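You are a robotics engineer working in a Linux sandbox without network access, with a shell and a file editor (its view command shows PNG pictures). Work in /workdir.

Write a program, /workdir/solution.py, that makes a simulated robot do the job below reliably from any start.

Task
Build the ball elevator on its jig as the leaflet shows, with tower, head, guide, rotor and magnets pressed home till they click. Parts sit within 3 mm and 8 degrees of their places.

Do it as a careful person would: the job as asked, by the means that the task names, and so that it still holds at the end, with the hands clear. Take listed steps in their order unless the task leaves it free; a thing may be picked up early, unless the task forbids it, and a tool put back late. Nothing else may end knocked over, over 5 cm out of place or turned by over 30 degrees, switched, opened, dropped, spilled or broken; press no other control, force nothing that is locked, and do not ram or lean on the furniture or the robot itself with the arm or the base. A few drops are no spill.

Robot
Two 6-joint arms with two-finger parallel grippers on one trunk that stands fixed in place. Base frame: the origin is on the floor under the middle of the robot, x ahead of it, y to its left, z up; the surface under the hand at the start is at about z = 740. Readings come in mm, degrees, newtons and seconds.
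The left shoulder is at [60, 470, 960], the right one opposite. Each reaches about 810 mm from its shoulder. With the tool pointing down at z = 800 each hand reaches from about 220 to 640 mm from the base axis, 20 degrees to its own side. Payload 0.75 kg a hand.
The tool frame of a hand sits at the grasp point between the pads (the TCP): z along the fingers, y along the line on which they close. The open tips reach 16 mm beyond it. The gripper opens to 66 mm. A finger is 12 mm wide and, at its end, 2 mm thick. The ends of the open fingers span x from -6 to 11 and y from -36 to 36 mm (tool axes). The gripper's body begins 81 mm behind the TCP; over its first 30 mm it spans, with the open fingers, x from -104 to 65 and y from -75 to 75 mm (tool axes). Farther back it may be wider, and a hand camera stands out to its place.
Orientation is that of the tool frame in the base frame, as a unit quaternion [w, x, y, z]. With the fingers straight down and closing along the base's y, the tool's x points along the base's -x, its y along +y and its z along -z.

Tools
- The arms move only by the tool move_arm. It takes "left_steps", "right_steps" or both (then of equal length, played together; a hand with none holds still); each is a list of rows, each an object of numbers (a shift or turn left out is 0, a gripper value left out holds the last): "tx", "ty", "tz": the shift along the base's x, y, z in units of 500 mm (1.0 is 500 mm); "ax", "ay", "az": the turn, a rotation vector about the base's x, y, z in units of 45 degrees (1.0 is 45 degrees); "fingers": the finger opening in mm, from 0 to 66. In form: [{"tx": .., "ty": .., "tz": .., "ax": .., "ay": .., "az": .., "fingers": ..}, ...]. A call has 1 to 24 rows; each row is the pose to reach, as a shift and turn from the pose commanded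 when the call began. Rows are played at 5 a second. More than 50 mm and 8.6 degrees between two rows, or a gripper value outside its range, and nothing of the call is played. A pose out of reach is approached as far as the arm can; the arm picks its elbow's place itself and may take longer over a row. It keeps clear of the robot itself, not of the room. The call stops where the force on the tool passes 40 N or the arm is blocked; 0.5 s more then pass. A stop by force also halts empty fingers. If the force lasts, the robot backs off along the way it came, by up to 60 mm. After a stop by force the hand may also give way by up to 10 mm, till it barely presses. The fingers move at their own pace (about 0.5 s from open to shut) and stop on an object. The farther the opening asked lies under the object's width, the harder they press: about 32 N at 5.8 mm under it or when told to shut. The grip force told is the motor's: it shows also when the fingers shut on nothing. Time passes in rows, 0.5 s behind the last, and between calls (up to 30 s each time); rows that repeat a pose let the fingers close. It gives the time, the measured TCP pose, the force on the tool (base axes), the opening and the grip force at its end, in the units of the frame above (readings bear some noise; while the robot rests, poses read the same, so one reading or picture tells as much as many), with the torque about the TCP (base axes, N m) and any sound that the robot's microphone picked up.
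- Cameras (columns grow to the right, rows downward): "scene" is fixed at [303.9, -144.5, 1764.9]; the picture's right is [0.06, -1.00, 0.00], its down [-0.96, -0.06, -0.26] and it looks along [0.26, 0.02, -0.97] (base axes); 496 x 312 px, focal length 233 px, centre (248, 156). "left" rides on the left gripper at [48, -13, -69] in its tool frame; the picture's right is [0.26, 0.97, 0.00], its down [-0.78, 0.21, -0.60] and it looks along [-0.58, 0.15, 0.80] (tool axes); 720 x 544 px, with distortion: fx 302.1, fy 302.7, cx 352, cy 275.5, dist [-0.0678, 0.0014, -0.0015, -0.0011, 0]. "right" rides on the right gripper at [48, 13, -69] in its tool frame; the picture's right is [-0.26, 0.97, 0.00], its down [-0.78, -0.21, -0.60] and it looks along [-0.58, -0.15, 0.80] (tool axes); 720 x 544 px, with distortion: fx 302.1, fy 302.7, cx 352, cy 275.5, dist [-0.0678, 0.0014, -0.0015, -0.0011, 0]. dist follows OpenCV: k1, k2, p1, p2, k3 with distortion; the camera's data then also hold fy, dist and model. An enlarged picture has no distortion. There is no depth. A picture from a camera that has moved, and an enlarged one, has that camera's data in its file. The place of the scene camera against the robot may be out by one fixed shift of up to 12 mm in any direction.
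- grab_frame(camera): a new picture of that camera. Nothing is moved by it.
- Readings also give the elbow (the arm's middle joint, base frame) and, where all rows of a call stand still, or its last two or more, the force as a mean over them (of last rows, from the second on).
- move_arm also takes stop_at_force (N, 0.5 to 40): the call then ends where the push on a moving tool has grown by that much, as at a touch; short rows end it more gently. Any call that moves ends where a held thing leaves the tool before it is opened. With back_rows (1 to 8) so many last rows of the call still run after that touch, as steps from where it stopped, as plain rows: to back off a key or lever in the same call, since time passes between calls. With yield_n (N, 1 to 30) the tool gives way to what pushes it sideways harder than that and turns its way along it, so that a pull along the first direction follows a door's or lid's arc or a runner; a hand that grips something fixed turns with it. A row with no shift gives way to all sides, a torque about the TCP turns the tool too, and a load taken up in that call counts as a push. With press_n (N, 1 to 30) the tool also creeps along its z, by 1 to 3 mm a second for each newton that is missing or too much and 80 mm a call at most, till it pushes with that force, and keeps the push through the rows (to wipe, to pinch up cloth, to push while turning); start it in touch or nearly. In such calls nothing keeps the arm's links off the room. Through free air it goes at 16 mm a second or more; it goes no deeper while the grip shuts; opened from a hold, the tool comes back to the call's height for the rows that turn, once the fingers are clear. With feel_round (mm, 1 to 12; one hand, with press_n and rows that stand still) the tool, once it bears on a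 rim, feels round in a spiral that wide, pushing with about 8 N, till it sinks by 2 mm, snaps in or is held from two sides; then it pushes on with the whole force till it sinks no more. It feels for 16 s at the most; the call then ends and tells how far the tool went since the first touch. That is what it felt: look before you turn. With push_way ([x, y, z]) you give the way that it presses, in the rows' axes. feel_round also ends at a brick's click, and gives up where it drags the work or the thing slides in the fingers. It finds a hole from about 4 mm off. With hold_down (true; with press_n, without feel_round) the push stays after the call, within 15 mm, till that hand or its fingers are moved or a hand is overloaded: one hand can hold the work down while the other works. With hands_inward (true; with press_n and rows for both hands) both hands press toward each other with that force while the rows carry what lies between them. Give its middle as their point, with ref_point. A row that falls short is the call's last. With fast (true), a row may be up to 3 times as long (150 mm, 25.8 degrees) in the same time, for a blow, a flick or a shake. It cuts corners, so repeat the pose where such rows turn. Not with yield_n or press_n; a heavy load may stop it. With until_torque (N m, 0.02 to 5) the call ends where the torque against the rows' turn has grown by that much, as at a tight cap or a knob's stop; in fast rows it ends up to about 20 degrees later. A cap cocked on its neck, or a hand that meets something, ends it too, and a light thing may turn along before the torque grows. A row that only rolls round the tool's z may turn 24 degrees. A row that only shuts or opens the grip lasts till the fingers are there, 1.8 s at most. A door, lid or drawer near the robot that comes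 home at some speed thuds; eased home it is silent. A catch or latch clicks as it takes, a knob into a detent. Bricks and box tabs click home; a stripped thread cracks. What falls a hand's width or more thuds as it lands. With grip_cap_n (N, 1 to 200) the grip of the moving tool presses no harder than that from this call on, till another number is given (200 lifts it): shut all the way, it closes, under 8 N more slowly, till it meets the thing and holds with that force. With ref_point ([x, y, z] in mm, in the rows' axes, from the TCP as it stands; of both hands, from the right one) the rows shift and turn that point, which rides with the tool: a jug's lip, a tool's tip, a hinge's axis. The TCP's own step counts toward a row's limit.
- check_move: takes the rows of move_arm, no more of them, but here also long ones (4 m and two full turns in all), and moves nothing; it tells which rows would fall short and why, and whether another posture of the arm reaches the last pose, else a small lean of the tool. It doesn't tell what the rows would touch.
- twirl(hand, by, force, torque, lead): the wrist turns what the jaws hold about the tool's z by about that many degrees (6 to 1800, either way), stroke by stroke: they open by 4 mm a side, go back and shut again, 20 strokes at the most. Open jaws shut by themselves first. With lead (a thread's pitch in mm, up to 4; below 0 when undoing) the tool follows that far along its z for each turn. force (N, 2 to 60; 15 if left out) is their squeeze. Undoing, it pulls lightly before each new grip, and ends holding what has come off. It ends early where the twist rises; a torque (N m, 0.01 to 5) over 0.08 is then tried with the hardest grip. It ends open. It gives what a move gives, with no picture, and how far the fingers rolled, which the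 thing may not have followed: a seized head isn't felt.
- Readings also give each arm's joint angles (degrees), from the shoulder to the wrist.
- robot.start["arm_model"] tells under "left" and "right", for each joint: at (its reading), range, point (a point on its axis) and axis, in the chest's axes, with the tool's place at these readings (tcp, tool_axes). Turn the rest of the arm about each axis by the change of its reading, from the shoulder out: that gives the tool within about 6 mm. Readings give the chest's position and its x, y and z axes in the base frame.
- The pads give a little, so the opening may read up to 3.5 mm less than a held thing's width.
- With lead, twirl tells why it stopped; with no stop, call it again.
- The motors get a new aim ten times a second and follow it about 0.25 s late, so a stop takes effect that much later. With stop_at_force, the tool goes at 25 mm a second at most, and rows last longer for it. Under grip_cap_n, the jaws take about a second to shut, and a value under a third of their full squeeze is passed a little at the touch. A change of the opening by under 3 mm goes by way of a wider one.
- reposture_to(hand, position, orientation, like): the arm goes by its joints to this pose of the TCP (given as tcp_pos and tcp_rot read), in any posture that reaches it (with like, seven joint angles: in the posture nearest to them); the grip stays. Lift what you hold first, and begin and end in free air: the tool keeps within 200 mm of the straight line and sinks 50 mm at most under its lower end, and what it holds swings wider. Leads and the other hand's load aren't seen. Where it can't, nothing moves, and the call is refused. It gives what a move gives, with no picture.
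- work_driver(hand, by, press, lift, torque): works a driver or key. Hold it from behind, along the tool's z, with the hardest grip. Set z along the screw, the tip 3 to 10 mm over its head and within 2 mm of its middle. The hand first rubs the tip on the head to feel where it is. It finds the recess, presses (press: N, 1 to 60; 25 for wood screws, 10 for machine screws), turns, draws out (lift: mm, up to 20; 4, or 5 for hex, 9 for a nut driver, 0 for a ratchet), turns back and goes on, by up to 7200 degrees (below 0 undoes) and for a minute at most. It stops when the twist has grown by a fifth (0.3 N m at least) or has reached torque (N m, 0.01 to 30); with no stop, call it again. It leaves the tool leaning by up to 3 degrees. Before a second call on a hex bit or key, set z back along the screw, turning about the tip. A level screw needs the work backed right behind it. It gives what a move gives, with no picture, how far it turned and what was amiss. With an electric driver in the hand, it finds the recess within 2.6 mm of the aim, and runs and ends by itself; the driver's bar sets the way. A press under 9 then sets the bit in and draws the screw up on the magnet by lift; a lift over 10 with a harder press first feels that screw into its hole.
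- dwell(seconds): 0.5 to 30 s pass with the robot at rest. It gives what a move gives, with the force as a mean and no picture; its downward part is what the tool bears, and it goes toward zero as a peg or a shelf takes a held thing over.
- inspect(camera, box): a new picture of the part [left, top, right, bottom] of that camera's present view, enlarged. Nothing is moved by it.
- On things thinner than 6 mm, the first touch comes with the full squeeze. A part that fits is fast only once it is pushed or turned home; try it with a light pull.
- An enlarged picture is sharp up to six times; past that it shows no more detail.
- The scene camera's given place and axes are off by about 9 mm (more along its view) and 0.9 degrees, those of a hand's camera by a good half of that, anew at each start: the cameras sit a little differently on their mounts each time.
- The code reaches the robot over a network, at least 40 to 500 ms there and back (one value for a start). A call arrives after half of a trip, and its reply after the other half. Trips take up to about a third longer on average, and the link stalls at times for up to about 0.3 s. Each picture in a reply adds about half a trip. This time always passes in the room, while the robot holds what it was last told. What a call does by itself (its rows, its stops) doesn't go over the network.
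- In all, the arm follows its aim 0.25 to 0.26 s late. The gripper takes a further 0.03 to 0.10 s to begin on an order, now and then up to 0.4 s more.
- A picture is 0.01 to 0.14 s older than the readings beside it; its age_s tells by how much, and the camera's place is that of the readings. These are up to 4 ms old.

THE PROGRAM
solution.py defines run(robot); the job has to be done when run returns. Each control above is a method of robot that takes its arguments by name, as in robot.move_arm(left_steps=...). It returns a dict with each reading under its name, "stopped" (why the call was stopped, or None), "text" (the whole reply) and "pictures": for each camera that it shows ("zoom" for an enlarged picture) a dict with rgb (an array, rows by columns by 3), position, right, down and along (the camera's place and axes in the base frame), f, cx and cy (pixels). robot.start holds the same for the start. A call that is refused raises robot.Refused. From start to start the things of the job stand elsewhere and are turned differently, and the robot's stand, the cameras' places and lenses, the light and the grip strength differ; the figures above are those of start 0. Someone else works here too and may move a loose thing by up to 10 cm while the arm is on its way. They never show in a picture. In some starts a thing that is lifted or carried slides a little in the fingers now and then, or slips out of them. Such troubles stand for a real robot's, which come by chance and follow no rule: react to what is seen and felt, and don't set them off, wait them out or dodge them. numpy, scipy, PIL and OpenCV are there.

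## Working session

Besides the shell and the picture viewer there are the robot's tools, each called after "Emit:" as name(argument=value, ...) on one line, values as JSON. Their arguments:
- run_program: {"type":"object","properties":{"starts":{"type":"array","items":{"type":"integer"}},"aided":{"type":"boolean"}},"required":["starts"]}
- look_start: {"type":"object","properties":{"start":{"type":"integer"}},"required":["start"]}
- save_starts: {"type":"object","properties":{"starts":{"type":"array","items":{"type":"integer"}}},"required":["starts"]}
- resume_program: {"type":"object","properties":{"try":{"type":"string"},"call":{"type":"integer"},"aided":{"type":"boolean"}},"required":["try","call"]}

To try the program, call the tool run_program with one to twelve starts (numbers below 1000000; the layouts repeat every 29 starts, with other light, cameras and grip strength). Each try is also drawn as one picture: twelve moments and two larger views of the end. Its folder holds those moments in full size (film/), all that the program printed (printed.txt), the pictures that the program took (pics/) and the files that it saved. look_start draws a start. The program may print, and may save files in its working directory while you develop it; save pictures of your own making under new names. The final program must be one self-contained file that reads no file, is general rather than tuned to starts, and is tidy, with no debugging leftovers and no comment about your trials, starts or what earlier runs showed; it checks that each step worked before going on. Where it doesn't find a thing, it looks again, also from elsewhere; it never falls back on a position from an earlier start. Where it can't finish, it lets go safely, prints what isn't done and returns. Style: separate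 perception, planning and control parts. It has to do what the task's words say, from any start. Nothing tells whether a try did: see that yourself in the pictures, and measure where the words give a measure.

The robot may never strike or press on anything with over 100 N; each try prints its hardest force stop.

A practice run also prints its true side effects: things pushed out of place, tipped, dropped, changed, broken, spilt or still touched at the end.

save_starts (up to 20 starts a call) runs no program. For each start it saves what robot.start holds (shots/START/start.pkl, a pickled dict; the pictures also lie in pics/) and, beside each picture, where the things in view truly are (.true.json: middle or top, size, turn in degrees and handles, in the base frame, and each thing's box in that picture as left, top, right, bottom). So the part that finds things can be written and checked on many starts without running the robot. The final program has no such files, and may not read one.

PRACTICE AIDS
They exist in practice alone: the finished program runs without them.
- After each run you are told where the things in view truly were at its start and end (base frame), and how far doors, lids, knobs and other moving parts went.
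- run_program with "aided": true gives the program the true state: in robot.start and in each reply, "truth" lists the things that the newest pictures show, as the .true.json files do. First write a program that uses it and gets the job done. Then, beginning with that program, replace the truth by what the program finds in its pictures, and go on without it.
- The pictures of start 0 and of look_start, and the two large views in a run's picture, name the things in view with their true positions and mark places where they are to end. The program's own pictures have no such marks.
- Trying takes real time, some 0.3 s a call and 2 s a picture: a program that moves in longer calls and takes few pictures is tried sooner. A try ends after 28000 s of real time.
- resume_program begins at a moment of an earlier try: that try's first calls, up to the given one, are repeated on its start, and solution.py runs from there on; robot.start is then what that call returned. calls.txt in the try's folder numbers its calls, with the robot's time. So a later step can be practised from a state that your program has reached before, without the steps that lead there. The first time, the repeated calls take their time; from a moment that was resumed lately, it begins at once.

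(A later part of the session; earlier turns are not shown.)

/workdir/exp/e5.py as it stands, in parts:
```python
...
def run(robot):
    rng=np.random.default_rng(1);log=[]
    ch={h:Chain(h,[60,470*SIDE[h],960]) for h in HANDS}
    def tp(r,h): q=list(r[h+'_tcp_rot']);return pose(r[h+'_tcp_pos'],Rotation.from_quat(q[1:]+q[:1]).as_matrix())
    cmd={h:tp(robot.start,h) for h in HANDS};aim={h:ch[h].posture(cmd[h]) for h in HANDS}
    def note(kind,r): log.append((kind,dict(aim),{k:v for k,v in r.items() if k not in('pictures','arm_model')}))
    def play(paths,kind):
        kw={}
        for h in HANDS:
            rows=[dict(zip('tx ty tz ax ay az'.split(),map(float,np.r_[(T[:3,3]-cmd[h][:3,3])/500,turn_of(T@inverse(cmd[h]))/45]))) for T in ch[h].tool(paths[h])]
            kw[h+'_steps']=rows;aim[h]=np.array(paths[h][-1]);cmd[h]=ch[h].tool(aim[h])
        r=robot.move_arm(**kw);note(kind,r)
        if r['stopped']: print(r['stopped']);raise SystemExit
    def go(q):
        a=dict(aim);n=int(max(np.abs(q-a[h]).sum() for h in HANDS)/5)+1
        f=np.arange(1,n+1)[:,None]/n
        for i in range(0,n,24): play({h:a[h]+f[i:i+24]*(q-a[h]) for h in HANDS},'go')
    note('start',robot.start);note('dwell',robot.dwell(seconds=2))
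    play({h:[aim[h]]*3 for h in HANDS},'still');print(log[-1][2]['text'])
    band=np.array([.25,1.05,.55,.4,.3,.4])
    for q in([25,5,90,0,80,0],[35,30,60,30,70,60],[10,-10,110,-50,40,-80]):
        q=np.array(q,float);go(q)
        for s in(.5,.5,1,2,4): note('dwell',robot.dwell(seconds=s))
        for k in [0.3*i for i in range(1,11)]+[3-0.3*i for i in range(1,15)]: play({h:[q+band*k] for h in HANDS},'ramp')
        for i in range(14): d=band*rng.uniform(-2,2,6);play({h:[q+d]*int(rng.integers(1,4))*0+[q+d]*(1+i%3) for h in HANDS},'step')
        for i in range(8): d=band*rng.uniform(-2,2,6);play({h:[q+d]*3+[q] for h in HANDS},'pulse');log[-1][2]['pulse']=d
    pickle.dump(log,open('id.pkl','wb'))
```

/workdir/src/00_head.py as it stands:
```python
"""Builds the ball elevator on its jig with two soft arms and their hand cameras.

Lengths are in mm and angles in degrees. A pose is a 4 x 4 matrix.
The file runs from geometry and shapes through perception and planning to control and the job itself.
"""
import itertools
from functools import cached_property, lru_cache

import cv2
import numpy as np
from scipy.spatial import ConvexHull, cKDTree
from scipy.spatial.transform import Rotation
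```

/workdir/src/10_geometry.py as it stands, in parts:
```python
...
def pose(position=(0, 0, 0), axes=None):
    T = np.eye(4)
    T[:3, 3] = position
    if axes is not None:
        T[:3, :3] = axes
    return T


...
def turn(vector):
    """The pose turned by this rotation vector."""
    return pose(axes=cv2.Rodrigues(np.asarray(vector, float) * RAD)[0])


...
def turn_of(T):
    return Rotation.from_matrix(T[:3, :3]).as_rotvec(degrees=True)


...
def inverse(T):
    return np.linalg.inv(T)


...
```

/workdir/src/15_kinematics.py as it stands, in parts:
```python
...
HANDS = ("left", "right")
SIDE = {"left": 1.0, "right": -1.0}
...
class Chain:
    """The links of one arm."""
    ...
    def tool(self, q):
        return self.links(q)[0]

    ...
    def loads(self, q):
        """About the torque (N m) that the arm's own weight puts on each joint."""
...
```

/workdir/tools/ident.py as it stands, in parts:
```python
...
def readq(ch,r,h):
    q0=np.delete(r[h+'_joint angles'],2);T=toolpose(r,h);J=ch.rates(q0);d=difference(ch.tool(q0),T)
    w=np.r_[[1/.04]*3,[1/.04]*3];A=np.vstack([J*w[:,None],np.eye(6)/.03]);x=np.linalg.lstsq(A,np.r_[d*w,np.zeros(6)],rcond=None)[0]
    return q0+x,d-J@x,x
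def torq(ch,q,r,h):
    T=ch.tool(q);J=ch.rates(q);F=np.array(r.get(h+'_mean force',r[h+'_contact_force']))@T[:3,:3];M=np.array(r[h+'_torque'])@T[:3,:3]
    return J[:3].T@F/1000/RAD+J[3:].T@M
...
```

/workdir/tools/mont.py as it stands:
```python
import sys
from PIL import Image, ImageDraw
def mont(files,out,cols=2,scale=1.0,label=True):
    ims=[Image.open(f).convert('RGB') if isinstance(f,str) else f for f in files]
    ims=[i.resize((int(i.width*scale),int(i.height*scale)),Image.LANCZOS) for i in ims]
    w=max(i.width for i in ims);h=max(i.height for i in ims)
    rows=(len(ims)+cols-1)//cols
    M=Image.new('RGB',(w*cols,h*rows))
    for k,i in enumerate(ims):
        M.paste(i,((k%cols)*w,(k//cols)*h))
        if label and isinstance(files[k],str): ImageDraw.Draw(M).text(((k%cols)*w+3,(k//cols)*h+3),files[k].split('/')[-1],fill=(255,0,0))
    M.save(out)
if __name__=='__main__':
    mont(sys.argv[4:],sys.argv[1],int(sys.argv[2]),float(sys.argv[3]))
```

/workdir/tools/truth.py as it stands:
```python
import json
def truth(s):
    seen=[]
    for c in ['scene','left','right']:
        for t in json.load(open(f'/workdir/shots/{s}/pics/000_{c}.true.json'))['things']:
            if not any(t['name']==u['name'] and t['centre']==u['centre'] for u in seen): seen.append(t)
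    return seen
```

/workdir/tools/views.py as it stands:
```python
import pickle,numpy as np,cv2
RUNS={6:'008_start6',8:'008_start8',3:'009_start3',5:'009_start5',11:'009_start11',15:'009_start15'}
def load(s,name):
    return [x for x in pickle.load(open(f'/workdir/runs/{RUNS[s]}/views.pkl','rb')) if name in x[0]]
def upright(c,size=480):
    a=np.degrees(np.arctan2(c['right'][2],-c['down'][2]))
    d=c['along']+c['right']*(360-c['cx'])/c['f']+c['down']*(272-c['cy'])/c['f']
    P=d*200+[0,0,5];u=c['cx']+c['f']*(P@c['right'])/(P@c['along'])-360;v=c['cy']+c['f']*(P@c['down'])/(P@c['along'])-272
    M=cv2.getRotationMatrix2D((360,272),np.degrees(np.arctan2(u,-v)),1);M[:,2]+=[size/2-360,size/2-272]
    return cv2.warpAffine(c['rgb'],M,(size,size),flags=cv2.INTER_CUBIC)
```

```bash
cd /workdir && export OMP_NUM_THREADS=1 OPENBLAS_NUM_THREADS=1 && python3 - <<'E'
__name__='x';exec(open('tools/ident.py').read())
log=pickle.load(open('runs/013_start0/id.pkl','rb'));h='right';ch=Chain(h,[60,-470,960]);n={}
for k,a,r in log:
    q=readq(ch,r,h)[0];n[k]=n.get(k,0)+1
    if k!='go' and (n[k]<9 if k!='touch' else n[k]>8): print(k,'e',q-a[h],'p',(ch.tool(q))[:3,3].round(1),'F',r.get(h+'_mean force',r[h+'_contact_force']),*([r[h+'_torque'],'tq',torq(ch,q,r,h)] if 'tiny' not in k else []))
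E
```

```text
shut e [ 0.21 -1.02  0.84 -0.7  -0.4   0.74] p [ 366.2 -130.4  834.4] F [1.67, 1.66, 1.96] [-0.13, 0.08, 0.05] tq [-0.01 -1.04 -1.19 -0.08 -0.32 -0.05]
dwell e [ 0.26 -0.73  0.96 -0.69 -0.39  0.71] p [ 365.  -131.2  831.6] F [-0.62, -0.76, 0.92] [0.06, -0.02, 0.01] tq [-0.01 -0.35  0.06  0.01  0.14 -0.01]
tinyT e [ 0.26 -0.72  0.96 -0.72 -0.37  0.72] p [ 365.  -131.3  831.5] F [-0.8, -0.57, 0.46]
tinyT e [ 0.26 -0.7   0.95 -0.69 -0.36  0.71] p [ 364.9 -131.3  831.4] F [-0.68, -0.75, 0.58]
tinyT e [ 0.26 -0.69  0.96 -0.69 -0.37  0.71] p [ 364.9 -131.3  831.3] F [-0.53, -0.59, 0.41]
tinyT e [ 0.25 -0.69  0.97 -0.69 -0.36  0.71] p [ 364.9 -131.4  831.3] F [-0.59, -0.8, 0.55]
tinyT e [ 0.26 -0.69  0.97 -0.69 -0.37  0.71] p [ 364.8 -131.4  831.2] F [-0.74, -0.67, 0.54]
tinyT e [ 0.26 -0.67  0.98 -0.69 -0.38  0.71] p [ 364.8 -131.4  831.1] F [-0.44, -0.67, 0.41]
tinyT e [ 0.27 -0.61  0.95 -0.69 -0.39  0.72] p [ 364.8 -131.3  830.7] F [-0.45, -0.93, 0.53]
tinyT e [ 0.27 -0.59  0.94 -0.71 -0.38  0.72] p [ 364.8 -131.3  830.6] F [-0.53, -0.73, 0.47]
tinyR e [ 0.28 -0.54  0.96 -0.68 -0.39  0.71] p [ 364.6 -131.4  830.2] F [-0.01, -0.08, 0.47]
tinyR e [ 0.28 -0.56  0.98 -0.68 -0.37  0.7 ] p [ 364.5 -131.5  830.3] F [0.09, -0.3, 0.63]
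tinyR e [ 0.28 -0.56  0.99 -0.68 -0.37  0.69] p [ 364.4 -131.5  830.2] F [-0.12, 0.01, 0.31]
tinyR e [ 0.28 -0.54  0.99 -0.68 -0.38  0.68] p [ 364.4 -131.5  830.1] F [-0.29, -0.12, 0.59]
tinyR e [ 0.3  -0.53  0.98 -0.67 -0.39  0.67] p [ 364.3 -131.4  830. ] F [0.03, -0.43, 0.53]
tinyR e [ 0.29 -0.52  0.96 -0.67 -0.37  0.66] p [ 364.4 -131.4  830. ] F [-1.01, -1.42, 0.63]
tinyR e [ 0.3  -0.5   0.95 -0.67 -0.38  0.65] p [ 364.4 -131.3  829.9] F [-1.04, -1.21, 0.48]
tinyR e [ 0.29 -0.49  0.94 -0.68 -0.39  0.64] p [ 364.5 -131.3  829.9] F [-0.77, -1.1, 0.28]
touch e [ 0.28 -0.97  0.69 -0.71 -0.23  0.81] p [ 366.2 -129.5  786.9] F [0.1, 0.4, 2.2] [-0.14, 0.09, -0.04] tq [ 0.05 -0.91 -0.5   0.03  0.09  0.04]
touch e [ 0.26 -0.97  0.67 -0.7  -0.31  0.8 ] p [ 366.6 -129.2  783. ] F [0.6, -0.3, 2.5] [-0.13, 0.11, -0.01] tq [-0.31 -1.01 -0.49 -0.1   0.13  0.01]
touch e [ 0.24 -1.1   0.7  -0.71 -0.31  0.8 ] p [ 366.9 -129.1  780. ] F [1.6, 2.1, 1.8] [-0.11, 0.11, 0.01] tq [ 0.11 -1.14 -1.29  0.03 -0.38 -0.01]
touch e [ 0.24 -1.    0.84 -0.71 -0.29  0.8 ] p [ 366.  -130.1  774.6] F [0.9, 0.2, 2.3] [-0.15, 0.11, 0.01] tq [-0.23 -1.01 -0.64 -0.11  0.03 -0.01]
touch e [ 0.24 -0.97  0.83 -0.7  -0.29  0.8 ] p [ 366.  -130.   770.5] F [0.7, 0.9, 2.1] [-0.11, 0.11, -0.02] tq [ 0.02 -1.02 -0.78  0.03 -0.08  0.02]
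touch e [ 0.25 -1.05  0.81 -0.73 -0.29  0.81] p [ 366.3 -129.7  767.2] F [0.7, 1.4, 3.0] [-0.12, 0.13, 0.0] tq [ 0.19 -1.49 -1.11  0.07 -0.13 -0.  ]
touch e [ 0.25 -1.04  0.82 -0.73 -0.41  0.81] p [ 366.5 -129.4  763.1] F [2.2, 1.3, 5.4] [-0.13, 0.11, -0.03] tq [-0.38 -2.78 -2.03 -0.11 -0.33  0.03]
touch e [ 0.24 -1.54  0.84 -0.77  0.01  0.82] p [ 366.7 -129.4  763. ] F [-1.5, -2.1, 13.9] [-0.22, 0.17, 0.01] tq [-0.12 -5.59 -1.87 -0.08  0.76 -0.01]
touch e [ 0.23 -2.08  0.94 -0.78  0.37  0.82] p [ 366.8 -129.4  763. ] F [-2.8, -4.8, 21.3] [-0.25, 0.31, -0.02] tq [-0.54 -8.3  -2.29 -0.13  1.42  0.02]
press e [ 0.12 -0.19  0.36 -0.26 -0.46  0.28] p [ 366.4 -129.4  763.1] F [4.76, 4.63, 6.76] [-0.05, 0.22, -0.03] tq [-0.23 -4.22 -4.    0.02 -1.17  0.03]
press e [ 0.16 -0.79  0.34 -0.46 -0.47  0.68] p [ 365.9 -130.2  763.4] F [3.17, 3.86, 6.54] [0.11, -0.09, -0.03] tq [ 0.07 -4.11 -3.62  0.03 -1.16  0.03]
press e [ 0.17 -1.25  0.12 -0.52 -0.36  0.7 ] p [ 365.6 -130.6  763.4] F [4.64, 4.84, 8.24] [-0.05, 0.07, -0.02] tq [-0.12 -5.   -4.46 -0.05 -1.28  0.02]
press e [ 0.17 -1.72 -0.05 -0.53 -0.47  0.7 ] p [ 365.7 -130.6  763.3] F [3.11, 3.46, 13.53] [0.02, 0.06, -0.01] tq [-0.01 -7.07 -4.91 -0.   -0.95  0.01]
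press e [ 0.15 -2.23 -0.18 -0.47 -0.6   0.68] p [ 365.6 -130.7  763.3] F [6.0, 6.85, 16.18] [-0.01, 0.16, -0.01] tq [ 0.05 -9.07 -7.21  0.04 -1.77  0.01]
press e [ 0.15 -2.77 -0.2  -0.5  -0.95  0.68] p [ 365.7 -130.7  763.2] F [7.47, 8.11, 20.27] [-0.04, 0.24, -0.01] tq [ -0.07 -11.24  -8.84   0.02  -2.1    0.01]
j0 e [-0.63 -2.32  0.02 -1.06 -0.93  0.59] p [ 365.5 -130.4  763.3] F [6.67, 1.7, 14.95] [0.14, -0.12, -0.02] tq [-1.77 -8.13 -5.87 -0.62 -1.37  0.02]
j0 e [ 0.99 -2.33  0.05 -0.1  -0.85  0.59] p [ 365.6 -131.2  763.2] F [1.65, 7.47, 13.8] [0.14, 0.05, -0.01] tq [ 1.71 -7.68 -5.88  0.62 -1.47  0.01]
j2 e [ 0.06 -2.53 -0.06 -0.3  -1.35  0.75] p [ 365.3 -131.4  763.3] F [7.61, 9.03, 15.96] [0.29, 0.01, -0.11] tq [ 0.07 -9.81 -8.58  0.21 -2.65  0.12]
j2 e [ 0.08 -2.36  0.62 -0.35 -0.81  0.6 ] p [ 365.2 -131.5  763.2] F [0.22, 0.11, 13.2] [0.16, -0.05, -0.04] tq [-0.08 -6.21 -3.24  0.04 -0.25  0.04]
j3 e [ 0.07 -2.36  0.12 -0.85 -0.79  0.6 ] p [ 365.2 -131.6  763.2] F [5.1, 4.89, 16.07] [-0.01, 0.11, -0.06] tq [-0.29 -8.63 -6.39 -0.04 -1.39  0.06]
j3 e [ 0.24 -2.37  0.12 -0.37 -0.79  1.  ] p [ 365.2 -131.5  763.3] F [2.41, 4.12, 16.06] [0.15, 0.13, -0.12] tq [ 0.32 -8.27 -5.55  0.3  -1.03  0.12]
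j4 e [ 0.26 -2.39  0.12 -0.86 -1.23  1.  ] p [ 364.4 -132.2  763.4] F [4.97, 5.45, 13.95] [0.15, 0.0, -0.04] tq [-0.06 -7.91 -6.22  0.02 -1.62  0.04]
j4 e [ 0.14 -2.42  0.22 -0.54  0.06  0.69] p [ 364.6 -132.2  763.3] F [1.72, 1.54, 20.3] [-0.19, 0.3, 0.05] tq [-0.06 -9.34 -5.18 -0.06 -0.19 -0.05]
press e [ 0.13 -1.73  0.53 -0.45 -0.45  0.6 ] p [ 364.1 -132.6  763.3] F [-0.23, -0.45, 9.0] [0.17, -0.1, -0.02] tq [-0.08 -4.18 -2.03  0.   -0.12  0.02]
drag e [ 0.77 -1.49  1.2  -0.31 -0.14  0.94] p [ 367.8 -131.3  763.2] F [-9.79, -6.31, 11.51] [0.07, -0.04, 0.0] tq [ 1.37 -3.14  1.78  0.47  2.15  0.  ]
drag e [ 0.91 -1.61  1.39 -0.23 -0.11  0.82] p [ 381.  -130.8  763.2] F [-10.6, -4.89, 11.64] [-0.09, 0.11, -0.04] tq [ 1.99 -3.17  1.68  0.71  2.29  0.04]
drag e [ 1.02 -1.66  1.41 -0.19 -0.11  0.82] p [ 395.2 -129.6  763.4] F [-10.22, -4.44, 11.45] [-0.1, 0.16, -0.03] tq [ 1.96 -3.26  1.44  0.71  2.23  0.03]
drag e [ 1.03 -1.76  1.6  -0.13 -0.21  0.79] p [ 409.6 -129.4  763.3] F [-11.12, -4.51, 11.44] [-0.04, 0.07, 0.0] tq [ 2.21 -3.32  1.5   0.75  2.28 -0.  ]
up e [ 0.28  1.32  1.74 -0.22 -1.09  0.71] p [ 415.2 -133.4  863.1] F [-1.0, -1.3, -3.2] [0.1, -0.12, -0.01] tq [-0.14  1.57  1.23 -0.04  0.16  0.01]
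```

```bash
cd /workdir && export OMP_NUM_THREADS=1 OPENBLAS_NUM_THREADS=1 && cat >> tools/dev.py <<'E'
def plot(series,w=800,h=150,lim=None,label=''):
    im=np.full((h,w,3),255,np.uint8);lo,hi=lim or (min(np.min(s) for s in series),max(np.max(s) for s in series))
    for g in np.arange(np.ceil(lo),hi,1): im[int((hi-g)/(hi-lo)*(h-1))]=200 if g else 120
    for s,c in zip(series,[(255,0,0),(0,0,255),(0,150,0),(0,0,0),(200,120,0),(200,0,200)]):
        cv2.polylines(im,[np.int32(np.c_[np.linspace(0,w-1,len(s)),(hi-np.asarray(s))/(hi-lo)*(h-1)])],False,c,1,cv2.LINE_AA)
    cv2.putText(im,label,(3,12),0,.45,(0,0,0));im[-1]=0;im[:,-1]=0;return Image.fromarray(im)
E
python3 - <<'E'
__name__='x';exec(open('tools/ident.py').read())
D={}
for s in(0,1,2):
    log=pickle.load(open(f'runs/010_start{s}/id.pkl','rb'))
    for h in HANDS:
        ch=Chain(h,[60,470*SIDE[h],960]);D[s,h]=np.array([readq(ch,l[2],h)[0]-l[1][h] for l in log])
mont([plot([D[s,h][:,j] for s in range(3)],lim=(-1.7,1.7),h=180,label=f'{h} e{j+1}') for j in range(6) for h in HANDS],'tmp/a.png',2,1)
E
head -12 runs/013_start0/calls.txt | cut -c1-400
```

```text
1 5.2 s move_arm
2 6.8 s move_arm
3 32.4 s dwell
4 34.2 s move_arm
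5 36.0 s move_arm
6 37.8 s move_arm
7 39.6 s move_arm
8 41.4 s move_arm
9 43.2 s move_arm
10 45.0 s move_arm
11 46.8 s move_arm
12 48.6 s move_arm
```

View /workdir/tmp/a.png

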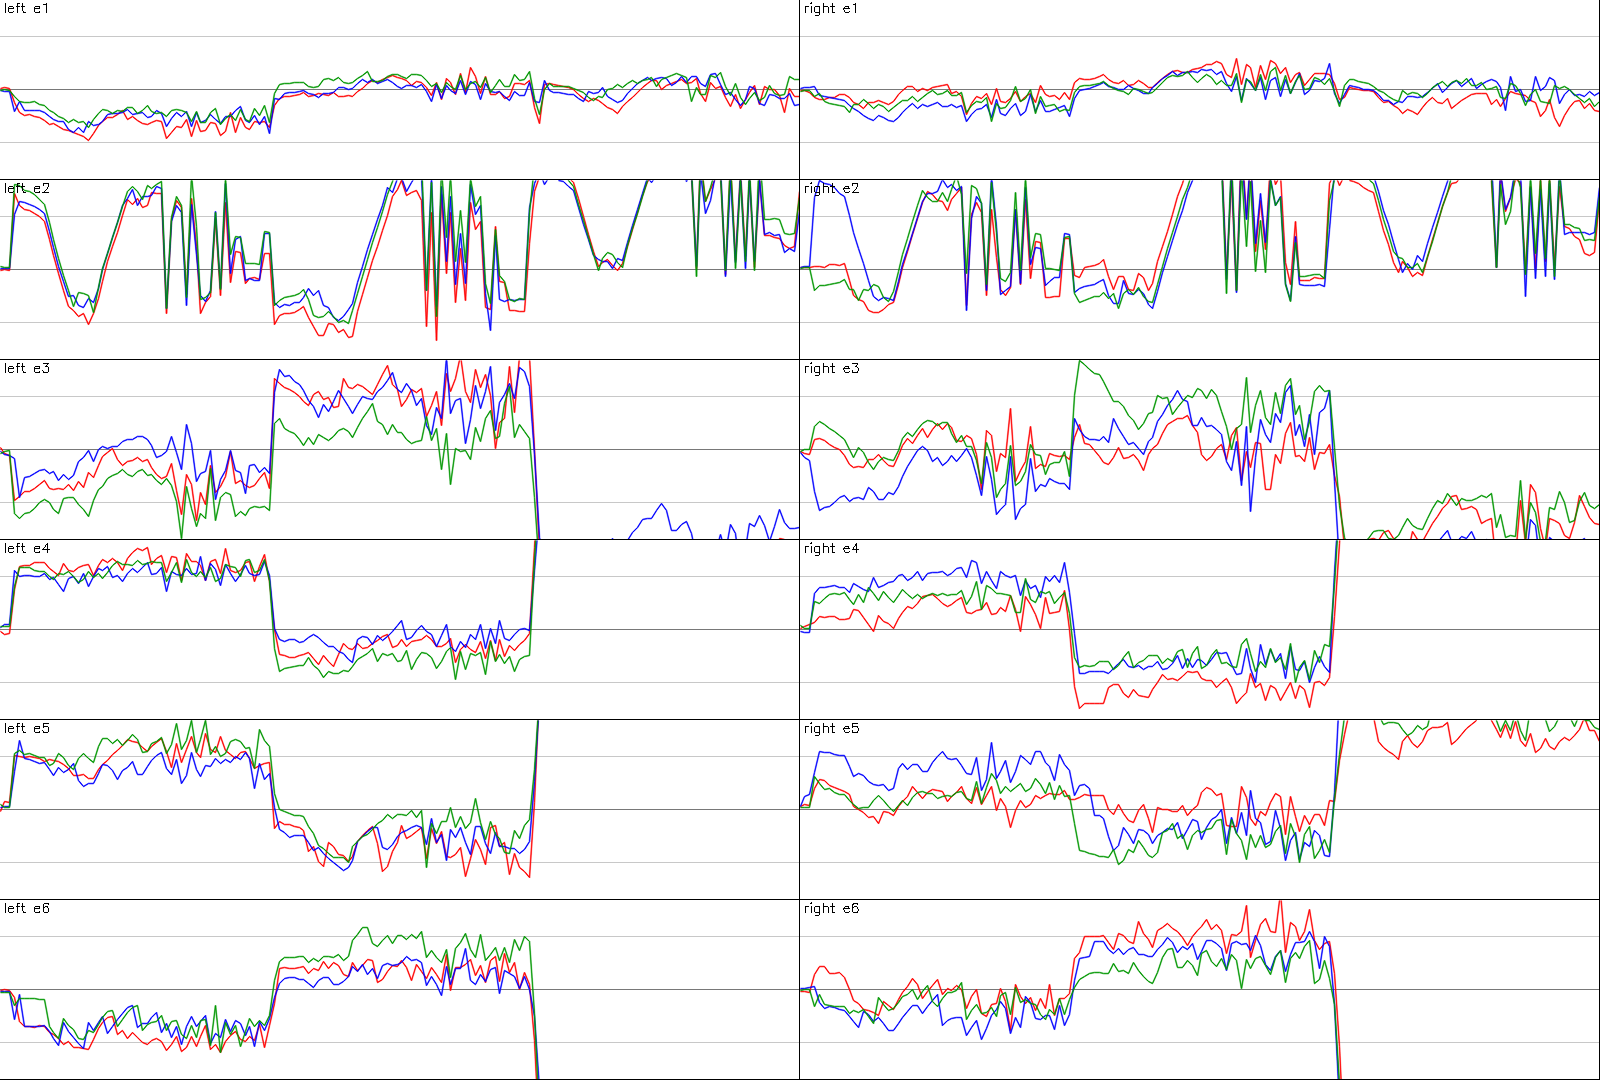

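```bash
cd /workdir && export OMP_NUM_THREADS=1 OPENBLAS_NUM_THREADS=1 && python3 - <<'E'
__name__='x';exec(open('tools/ident.py').read())
for s in(0,1):
    log=pickle.load(open(f'runs/010_start{s}/id.pkl','rb'))
    for h in HANDS:
        ch=Chain(h,[60,470*SIDE[h],960]);print(s,h)
        for i,(k,a,r) in enumerate(log):
            if k=='go' or i==len(log)-1:
                q=readq(ch,r,h)[0];A,B=ch.tool(a[h]),ch.tool(q);print(k,r['t'],a[h].round(),'e',q-a[h],'dp',(B-A)[:3,3].round(1),'dr',turn_of(B@inverse(A)).round(1))
E
```

```text
0 left
go 9.2 [36. 10. 81.  0. 85. 18.] e [-0.25  1.44 -0.96  0.76  1.03 -0.16] dp [ 1.  -1.6 -5.6] dr [0.3 1.7 0.1]
go 11.8 [25.  5. 90.  0. 80.  0.] e [-0.43  1.22 -0.89  1.19  1.   -0.62] dp [ 0.9 -1.6 -3.9] dr [-0.5  1.7 -0.1]
go 72.4 [32. 23. 69. 21. 73. 42.] e [-0.3  -1.05  1.34  0.   -0.36 -0.26] dp [-1.9  4.6  1.6] dr [-0.  -0.1  0.2]
go 75.0 [35. 30. 60. 30. 70. 60.] e [-0.17 -0.87  1.26 -0.48 -0.24  0.39] dp [-1.1  4.7  0. ] dr [0.5 0.1 0.6]
go 136.0 [27. 17. 76.  4. 60. 15.] e [-0.34  1.48 -0.    1.56  0.13 -0.97] dp [  0.6  -2.  -13.6] dr [-0.3  1.9 -0.4]
go 141.4 [ 19.   4.  92. -22.  51. -31.] e [-0.64  1.78 -1.96  3.13  2.34 -2.88] dp [ 1.5 -1.4 -8.3] dr [-0.5  3.1 -0.5]
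go 146.8 [ 11.  -9. 109. -48.  41. -76.] e [ 0.1   2.08 -3.03  4.04  3.3  -4.08] dp [ 3.9 -2.1 -4.9] dr [-0.3  3.4  0.5]
go 148.0 [ 10. -10. 110. -50.  40. -80.] e [ 0.12  1.87 -2.83  4.    3.1  -4.29] dp [ 3.5 -1.7 -4.1] dr [-0.1  3.3  0.4]
pulse 203.8 [ 10. -10. 110. -50.  40. -80.] e [-0.14  1.48 -2.16  3.81  3.14 -4.4 ] dp [ 0.6  1.1 -5.8] dr [0.2 3.6 0.6]
0 right
go 9.2 [23.  5. 90. -0. 81.  5.] e [-0.15  0.05  0.19  0.13  0.39  0.28] dp [-1.7 -1.3 -1.5] dr [-0.1  0.6 -0.4]
go 11.8 [25.  5. 90.  0. 80.  0.] e [-0.19  0.06  0.21  0.24  0.57  0.44] dp [-2.3 -1.6 -1.7] dr [-0.1  0.9 -0.6]
go 72.4 [32. 23. 69. 21. 73. 42.] e [ 0.13 -0.11  0.23 -1.08  0.19  0.59] dp [-0.3 -2.7 -1.8] dr [-1.  -0.1 -0.3]
go 75.0 [35. 30. 60. 30. 70. 60.] e [ 0.2  -0.16  0.47 -1.5   0.23  0.71] dp [-0.9 -3.3 -4.1] dr [-1.5 -0.  -0.3]
go 136.0 [27. 17. 76.  4. 60. 15.] e [ 0.11  1.86 -0.49  0.25  0.15  0.3 ] dp [  2.2   3.1 -14.3] dr [-0.4  1.5 -0.2]
go 141.4 [ 19.   4.  92. -22.  51. -31.] e [-0.18  1.59 -0.89  1.63  0.92 -1.08] dp [  2.    2.6 -10.4] dr [0.3 2.1 0.2]
go 146.8 [ 11.  -9. 109. -48.  41. -76.] e [-0.15  1.8  -1.88  3.33  1.42 -3.09] dp [ 4.6  2.4 -7.4] dr [0.6 2.5 0.1]
go 148.0 [ 10. -10. 110. -50.  40. -80.] e [ 0.04  1.7  -2.    3.4   1.89 -3.01] dp [ 3.8  2.4 -6.3] dr [ 0.7  2.6 -0.3]
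pulse 203.8 [ 10. -10. 110. -50.  40. -80.] e [-0.41  1.35 -1.43  3.99  1.29 -4.3 ] dp [ 2.2  0.7 -8. ] dr [0.4 3.  0.4]
1 left
go 9.5 [28.  5. 89.  0. 81.  5.] e [-0.42  1.04 -0.17  1.12  0.72 -0.58] dp [-0.9 -0.5 -6.5] dr [-0.2  1.9 -0.1]
go 10.6 [25.  5. 90.  0. 80.  0.] e [-0.23  1.29 -0.91  1.01  1.31 -0.1 ] dp [-0.3 -1.9 -4.4] dr [-0.2  2.   0.2]
go 75.5 [32. 23. 69. 21. 73. 42.] e [-0.16 -0.62  1.08  0.03  0.03 -0.14] dp [-2.8  3.4 -1. ] dr [0.2 0.4 0. ]
go 78.1 [35. 30. 60. 30. 70. 60.] e [-0.18 -0.72  1.53 -0.2  -0.38  0.12] dp [-1.6  4.2 -2.6] dr [0.4 0.3 0.5]
go 142.9 [27. 17. 76.  4. 60. 15.] e [-0.23  1.64 -0.1   1.12  0.52 -0.51] dp [  0.   -1.5 -15.1] dr [ 0.1  2.2 -0.2]
go 148.4 [ 19.   4.  92. -22.  51. -31.] e [-0.25  1.88 -1.67  2.29  2.11 -1.88] dp [  1.4  -2.7 -10.1] dr [-0.3  2.9 -0.2]
go 153.9 [ 11.  -9. 109. -48.  41. -76.] e [ 0.17  1.62 -2.04  3.16  2.66 -2.95] dp [ 2.  -1.9 -6.3] dr [-0.3  3.   0.5]
go 154.9 [ 10. -10. 110. -50.  40. -80.] e [-0.02  1.79 -2.32  3.47  2.62 -3.41] dp [ 3.2 -0.6 -5.7] dr [-0.3  3.   0.6]
pulse 215.0 [ 10. -10. 110. -50.  40. -80.] e [-0.29  1.1  -1.49  3.33  2.29 -3.88] dp [-0.1  1.7 -5.9] dr [0.1 3.1 0.4]
1 right
go 9.5 [27.  6. 89.  0. 80.  4.] e [ 0.06  1.38 -0.79  0.68  0.7   0.06] dp [ 0.7  3.5 -5.6] dr [ 0.   1.5 -0.1]
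go 10.6 [25.  5. 90.  0. 80.  0.] e [-0.12  1.68 -1.16  0.8   1.1  -0.26] dp [ 1.6  2.9 -5.7] dr [0.  1.8 0.1]
go 75.5 [32. 23. 69. 21. 73. 42.] e [-0.17 -0.44  0.59 -0.08  0.27  0.18] dp [-1.8 -3.1  0.1] dr [-0.3  0.4 -0.2]
go 78.1 [35. 30. 60. 30. 70. 60.] e [-0.02 -0.36  0.37 -0.84  0.45  0.59] dp [-1.1 -3.6 -0.7] dr [-0.9  0.2 -0.3]
go 142.9 [27. 17. 76.  4. 60. 15.] e [-0.08  1.91 -0.6   1.08  0.33 -0.28] dp [  1.8   3.8 -14. ] dr [0.1 1.9 0.1]
go 148.4 [ 19.   4.  92. -22.  51. -31.] e [-0.26  2.19 -2.19  2.62  2.25 -2.18] dp [ 3.   3.9 -9.6] dr [0.4 3.  0.4]
go 153.9 [ 11.  -9. 109. -48.  41. -76.] e [-0.1   2.19 -2.89  3.92  2.48 -3.5 ] dp [ 5.7  2.1 -5.4] dr [ 0.7  2.9 -0.5]
go 154.9 [ 10. -10. 110. -50.  40. -80.] e [ 0.08  2.04 -2.89  4.    2.74 -4.09] dp [ 4.9  2.3 -4.4] dr [ 0.3  3.1 -0.3]
pulse 215.0 [ 10. -10. 110. -50.  40. -80.] e [-0.05  1.55 -2.05  3.49  2.63 -3.86] dp [ 1.9  0.1 -5.9] dr [-0.   3.2 -0.4]
```

```bash
cd /workdir && python3 - <<'E'
s=open('exp/e5.py').read()
s=s[:s.index("    note('start'")]
s+='''    note('start',robot.start)
    print(robot.check_move(left_steps=[dict(tx=.02,az=.1)]))
    q0={h:aim[h].copy() for h in HANDS}
    try:
        for i in range(26):
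            while True:
                q=rng.uniform([-10,-25,40,-100,10,-150],[42,45,125,100,95,150])
                T=ch['left'].tool(aim['left']+np.linspace(0,1,9)[:,None]*(q-aim['left']))
                if T[:,2,3].min()>900 and T[:,0,3].max()<560 and T[3:,1,3].min()>90 and T[-1,2,2]<0.1: break
            go(q);play({h:[q+np.array([0,1.5,.6,0,0,0])*k for k in(1,1,-.8,-.8,.5,.5,0)] for h in HANDS},'at')
            if i==12:
                for k in range(3): go(np.array([40,10,80,0,90,40.])+k);note('home',robot.dwell(seconds=1))
    finally: pickle.dump(log,open('id.pkl','wb'))
'''
s=s.replace("/5)+1","/7.5)+1")
open('exp/e8.py','w').write(s)
E
cat src/00_head.py src/10_geometry.py src/15_kinematics.py exp/e8.py | sed 's|n=int(max(np.abs(q-a\[h\]).sum()|n=int(max((np.abs(q-a[h])*[2,2,1.3,1,1,1]).sum()|' > solution.py
```

```text
(no output)
```

Emit:
run_program(starts=[0], aided=true)

```text
start 0: the program ran to its end; ended at 314 s after 89 calls; force stops 0; side effects: none; picture: runs/014_start0/film.png
truly, at the start (base frame, mm): elevator jig middle [367.0, -129.0, 747.0], turned -178.0 degrees; elevator foot middle [606.0, -90.0, 747.0], turned 22.0 degrees; motor cover middle [577.0, -295.0, 745.0], turned 143.0 degrees; gear motor middle [487.0, -337.0, 752.0], turned -30.0 degrees; elevator tower middle [284.0, -400.0, 776.0], turned 149.0 degrees; chute head middle [281.0, -320.0, 772.0], turned -33.0 degrees; curved ball guide middle [601.0, -178.0, 753.0], turned -7.0 degrees; three-armed rotor middle [413.0, 140.0, 755.0], turned 66.0 degrees; rod magnet middle [582.0, 15.0, 747.0], turned 10.0 degrees; rod magnet middle [660.0, 130.0, 747.0], turned 33.0 degrees; elevator parts tray middle [435.0, -340.0, 749.0], turned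 -90.0 degrees; rotor parts tray middle [433.0, 97.0, 746.0], turned -81.0 degrees
truly, at the end (base frame, mm): elevator jig middle [367.0, -129.0, 747.0], turned -178.0 degrees; elevator foot middle [606.0, -90.0, 747.0], turned 22.0 degrees; motor cover middle [577.0, -295.0, 745.0], turned 143.0 degrees; gear motor middle [487.0, -337.0, 752.0], turned -30.0 degrees; elevator tower middle [284.0, -400.0, 776.0], turned 149.0 degrees; chute head middle [281.0, -320.0, 772.0], turned -33.0 degrees; curved ball guide middle [601.0, -178.0, 753.0], turned -7.0 degrees; three-armed rotor middle [413.0, 140.0, 755.0], turned 66.0 degrees; rod magnet middle [582.0, 15.0, 747.0], turned 10.0 degrees; rod magnet middle [660.0, 130.0, 747.0], turned 33.0 degrees
{'stopped': None, 'text': 'every row is in reach', 'every row is in reach': '', 'truth': [{'name': 'elevator jig', 'centre': [367.0, -129.0, 747.0], 'size': [150.0, 110.0, 14.0], 'yaw': -178.0, 'tilt': 0, 'foot_top_z': [740.0, 754.0]}, {'name': 'elevator foot', 'centre': [606.0, -90.0, 747.0], 'size': [90.0, 58.0, 14.0], 'yaw': 22.0, 'tilt': 0, 'foot_top_z': [740.0, 754.0]}, {'name': 'motor cover', 'centre': [577.0, -295.0, 745.0], 'size': [10.0, 26.0, 34.0], 'yaw': 143.0, 'tilt': 90, 'foot_top_z': [740.0, 750.0]}, {'name': 'gear motor', 'centre': [487.0, -337.0, 752.0], 'size': [16.0, 20.0, 44.0], 'yaw': -30.0, 'tilt': 90, 'foot_top_z': [744.0, 760.0]}, {'name': 'elevator tower', 'centre': [284.0, -400.0, 776.0], 'size': [29.0, 42.0, 72.0], 'yaw': 149.0, 'tilt': 0, 'foot_top_z': [740.0, 812.0]}, {'name': 'chute head', 'centre': [281.0, -320.0, 772.0], 'size': [36.0, 45.0, 65.0], 'yaw': -33.0, 'tilt': 0, 'foot_top_z': [740.0, 805.0]}, {'name': 'curved ball guide', 'centre': [601.0, -178.0, 753.0], 'size': [40.0,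 34.0, 21.0], 'yaw': -7.0, 'tilt': 53, 'foot_top_z': [726.0, 781.0]}, {'name': 'three-armed rotor', 'centre': [413.0, 140.0, 755.0], 'size': [87.0, 98.0, 23.0], 'yaw': 66.0, 'tilt': 0, 'foot_top_z': [744.0, 767.0]}, {'name': 'rod magnet', 'centre': [582.0, 15.0, 747.0], 'size': [10.0, 10.0, 15.0], 'yaw': 10.0, 'tilt': 0, 'foot_top_z': [740.0, 755.0]}, {'name': 'rod magnet', 'centre': [660.0, 130.0, 747.0], 'size': [10.0, 10.0, 15.0], 'yaw': 33.0, 'tilt': 0, 'foot_top_z': [740.0, 755.0]}, {'name': 'elevator parts tray', 'centre': [435.0, -340.0, 749.0], 'size': [220.0, 220.0, 19.0], 'yaw': -90.0, 'tilt': 0, 'foot_top_z': [740.0, 759.0]}, {'name': 'rotor parts tray', 'centre': [433.0, 97.0, 746.0], 'size': [220.0, 220.0, 13.0], 'yaw': -81.0, 'tilt': 0, 'foot_top_z': [740.0, 753.0]}], 'pictures': {}}
```

```bash
cd /workdir && export OMP_NUM_THREADS=1 OPENBLAS_NUM_THREADS=1 && python3 - <<'E'
__name__='x';exec(open('tools/ident.py').read())
log=pickle.load(open(f'runs/014_start0/id.pkl','rb'))
for h in HANDS[:1]:
    ch=Chain(h,[60,470*SIDE[h],960]);c2=Chain('right',[60,-470,960])
    for i,(k,a,r) in enumerate(log):
        if k!='go':
            q=readq(ch,r,h)[0];A,B=ch.tool(a[h]),ch.tool(q);print(k,a[h].round(),'e',(q-a[h]).round(1),'dp',(B-A)[:3,3].round(),'dr',turn_of(B@inverse(A)).round(1),'eR',(readq(c2,r,'right')[0]-a['right']).round(1))
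E
```

```text
start [61. 24. 59.  0. 98. 61.] e [ 0. -0.  0. -0. -0. -0.] dp [0. 0. 0.] dr [-0. -0. -0.] eR [-0.   0.  -0.   0.   0.1 -0. ]
at [ 33.   4.  87. -94.  74.  11.] e [-0.1  0.1 -1.   2.2 -1.1 -2.6] dp [ 3. -2. -1.] dr [-0.4  2.1 -0.9] eR [-0.1  0.4 -0.5  1.  -1.1 -1.6]
at [  1.  -7. 104. -44.  51. 144.] e [ 0.3  0.3 -0.1 -1.   0.7  0.4] dp [-0.  1. -1.] dr [0.8 0.5 0.3] eR [ 0.6  1.  -0.8 -0.5  2.   0.2]
at [ 17. -17.  93.  55.  62. 125.] e [ 0.5  0.6 -2.  -3.   0.5  3.3] dp [3. 1. 2.] dr [1.4 0.8 1.1] eR [ 0.3  1.1 -1.9 -2.1  1.4  2.2]
at [ -8.  12.  79. -88.  65. 106.] e [-0.2  0.4  0.2 -0.1 -1.3 -0.8] dp [ 5.  1. -5.] dr [ 0.2  1.3 -1.1] eR [0.7 0.4 0.4 0.1 0.4 0.1]
at [ 21.  -7. 111.   2.  53.  76.] e [ 0.2 -0.5 -0.1 -0.6  0.4  0.5] dp [-1.  1.  3.] dr [ 0.4 -0.3  0.1] eR [ 0.5  0.1 -0.2 -1.5  0.8  1.6]
at [ -0. -19. 113.  72.  85.  -8.] e [-0.4 -0.1 -0.3  0.8  0.1  1.3] dp [1. 1. 5.] dr [-0.9  0.8  0.7] eR [-0.1 -0.2  0.2  0.  -0.6  1. ]
at [  4. -25.  95.  44.  81. -65.] e [-0.9  1.4 -1.8  1.2  2.5  0.1] dp [1. 1. 4.] dr [-0.5  1.4 -1. ] eR [-0.7  0.7 -0.7  1.   1.1 -0.2]
at [ 37.   5.  90. -95.  67. 126.] e [-0.3  0.2  0.1 -0.4 -0.9 -0.7] dp [ 3. -1. -2.] dr [ 1.2  0.5 -0.6] eR [ 0.   0.9 -0.4 -0.2  0.3 -0.5]
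at [ 33. -21. 110. -67.  42. -55.] e [-0.1  0.8 -2.8  4.9  2.  -5.3] dp [ 1. -1.  3.] dr [0.3 2.4 0.3] eR [-0.8  0.4 -1.4  4.2 -0.  -4.6]
at [ 26. -16.  72. -16.  67. -13.] e [-1.6  1.4 -2.3  3.5  1.4 -2.6] dp [ 4. -1.  1.] dr [-0.4  1.3 -1.4] eR [-0.4  0.8 -0.8  1.1  0.2 -1.1]
at [ -4. -11.  64. -37.  37.  23.] e [-1.1  1.4 -2.   5.1  0.1 -4.6] dp [ 7.  1. -0.] dr [ 0.2  1.  -1.5] eR [-0.5  1.2 -0.3  1.6 -0.6 -1.3]
at [ 10.  10.  41.  -1.  93. -64.] e [-0.7  4.8 -8.7  1.5  6.1 -0.4] dp [ 4. -0.  0.] dr [-0.6  2.4 -0.5] eR [-0.6  3.5 -5.   1.3  3.2 -0.4]
at [ 42.  -7. 112.  21.  79.  39.] e [-0.2 -0.8 -0.1  0.2  0.7  0.7] dp [-2.  2.  5.] dr [-0.1  0.1  0.6] eR [ 0.3 -0.3  0.1 -0.6  0.1  0.9]
home [40. 10. 80.  0. 90. 40.] e [-0.3 -0.5 -0.2  0.4  0.3 -0.3] dp [-1.  1.  5.] dr [-0.6 -0.  -0. ] eR [ 0.2 -0.4  0.3 -0.1 -0.   0. ]
home [41. 11. 81.  1. 91. 41.] e [-0.6 -0.8 -0.6  0.6  0.1 -0.6] dp [2. 1. 9.] dr [-1.3 -0.6  0.1] eR [-0.  -0.5 -0.4 -0.5 -0.2 -0.2]
home [42. 12. 82.  2. 92. 42.] e [-0.4 -0.9 -0.4  0.4  0.1 -0.2] dp [1. 1. 9.] dr [-1.1 -0.7  0.2] eR [ 0.  -0.6 -0.2 -0.6 -0.3 -0.2]
at [ -3.  -9.  88. -22.  77.  32.] e [-0.6  0.2 -1.   1.2  0.4 -1.5] dp [1. 0. 4.] dr [-0.5 -0.  -0.8] eR [-0.   0.2 -0.2  0.1 -0.  -0.4]
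at [ 35.  26.  91. -42.  77. -75.] e [-0.4  0.9 -1.6  1.5  2.5 -2. ] dp [-3.  2. -1.] dr [0.7 2.5 1.1] eR [-0.4  0.7 -0.8  1.5  1.1 -1.7]
at [ -8. -12.  97.  14.  23. 136.] e [ 0.9  0.7 -1.1 -5.7  1.3  5.6] dp [ 2.  0. -2.] dr [0.3 1.3 1.2] eR [ 0.7  1.  -1.4 -4.7  2.2  4.6]
at [ -8. -13.  56.   7.  48. 137.] e [ 1.2  1.9 -3.5 -3.2  2.3  2.5] dp [ 5. -0.  3.] dr [-0.3  0.9  1. ] eR [ 0.6  2.1 -3.5 -2.2  3.   1.7]
at [   5.  -18.  103.   30.   62. -140.] e [-0.   1.5 -2.8 -1.4  3.4  1.7] dp [1. 1. 2.] dr [ 0.9  2.3 -0.3] eR [-0.4  1.2 -1.7 -0.   2.6  0.2]
at [ 23.  18.  43.  61.  77. 125.] e [ 0.2  2.  -4.2 -2.6  1.3  3.6] dp [ 6. -0. -1.] dr [1.7 0.9 1.3] eR [ 0.4  3.1 -5.5 -2.2  2.   3.7]
at [ 40.   7. 111. -89.  43.  18.] e [-0.6 -0.5 -0.6  4.5 -1.3 -5.2] dp [-1.  2. -2.] dr [ 0.5  2.6 -0.4] eR [-0.4 -0.  -0.2  2.  -1.3 -2.6]
at [  -7.  -21.   58.  -72.   94. -149.] e [-0.1  3.5 -5.9 -0.7  2.2 -3. ] dp [4. 1. 7.] dr [-0.9  1.1  1.1] eR [-0.3  3.2 -5.3  0.4  1.9 -3. ]
at [  4.  15. 108. -47.  34.  97.] e [-0.1 -0.4  0.6  0.1 -0.  -0.3] dp [-3.  1. -0.] dr [ 0.1  0.3 -0.2] eR [ 0.3  0.2  0.9 -1.3  0.3  1.2]
at [ 29. -16. 109.  66.  25.  38.] e [ 0.6  0.2 -0.1 -2.1 -1.   2.3] dp [ 1. -1. -2.] dr [0.2 0.4 0.7] eR [ 0.7  0.7 -0.5 -4.2 -0.8  4.4]
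at [ 0. -8. 82.  4. 51. 12.] e [-0.8  0.8 -1.   1.7  0.8 -1.5] dp [ 3.  2. -1.] dr [-0.4  0.5 -0.5] eR [-0.1  0.7 -0.2  0.3  0.2 -0.2]
at [ 33. -21. 110.  63.  89.  49.] e [-0.3 -0.6 -0.7 -0.3 -0.2  1.6] dp [2. 1. 6.] dr [ 0.1 -0.1  1.3] eR [ 0.1  0.1 -0.5 -0.9 -0.1  1.7]
at [ 32.   8.  63. -43.  91. 139.] e [ 0.6  1.6 -1.9 -1.3  1.3 -1.1] dp [ 3. -4.  1.] dr [ 1.7  0.5 -0.1] eR [ 0.5  2.1 -2.4 -0.8  2.  -1. ]
```

```bash
cd /workdir && export OMP_NUM_THREADS=1 OPENBLAS_NUM_THREADS=1 && cat > tools/bias.py <<'E'
__name__='x';exec(open('tools/ident.py').read())
log=pickle.load(open(f'runs/014_start0/id.pkl','rb'))
for h in HANDS:
    ch=Chain(h,[60,470*SIDE[h],960]);L=[l for l in log if l[0]=='at']
    A=np.array([l[1][h] for l in L]);Q=np.array([readq(ch,l[2],h)[0] for l in L]);TA=ch.tool(A);Ld=ch.loads(Q)
    def res(x,m):
        x=x*m;TQ=ch.tool(Q-Ld*x[9:15]);o=[]
        for ta,tq in zip(TA,TQ):
            R=turn(x[:3])@pose(axes=ta[:3,:3])@turn(x[3:6]);o.append(np.r_[(tq[:3,3]-ta[:3,3]-x[6:9])/8,turn_of(tq@inverse(R))])
        return np.r_[np.ravel(o),x*.02]
    for m in(np.r_[0,0,0,[1]*12],np.ones(15)):
        x=least_squares(res,np.zeros(15),args=(m,)).x;print(h,x,res(x,m)[:-15].reshape(-1,6).std(0)*[8,8,8,1,1,1])
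    print(Ld.std(0),ch.loads(log[0][1][h]))
E
python3 tools/bias.py
```

```text
left [  0.   -21.65  24.24   1.22  -0.69   0.01  -0.24   0.65  10.34  -0.     0.14   0.12   0.56   0.19  -0.53] [0.64 0.77 1.07 0.12 0.13 0.16]
left [ 0.01  0.01  0.    1.22 -0.69  0.01 -0.24  0.65 10.27  0.    0.14  0.12  0.56  0.19 -0.53] [0.63 0.77 1.07 0.12 0.13 0.16]
[0.   1.58 0.52 0.46 0.3  0.09] [ 0.    8.27  4.31  0.15  0.07 -0.  ]
right [ 0.    8.33  0.73 -0.35 -0.94 -0.02  0.87  0.44  7.05 -0.    0.12  0.15  0.56  0.33  0.57] [0.95 1.28 1.28 0.14 0.2  0.11]
right [ 0.02 -0.03  0.01 -0.35 -0.94 -0.02  0.87  0.45  7.27 -0.    0.12  0.16  0.56  0.33  0.57] [0.94 1.28 1.29 0.14 0.2  0.11]
[0.   1.59 0.51 0.47 0.3  0.09] [ 0.    6.33  4.41  0.05  0.16 -0.  ]
```

```bash
cd /workdir
ls runs/014_start0/film; python3 tools/mont.py tmp/a.png 2 0.8 $(ls runs/014_start0/film/* | tail -4)
```

```text
00_0s.png
01_17s.png
02_37s.png
03_59s.png
04_81s.png
05_99s.png
06_120s.png
07_154s.png
08_182s.png
09_236s.png
10_280s.png
11_314s.png
```

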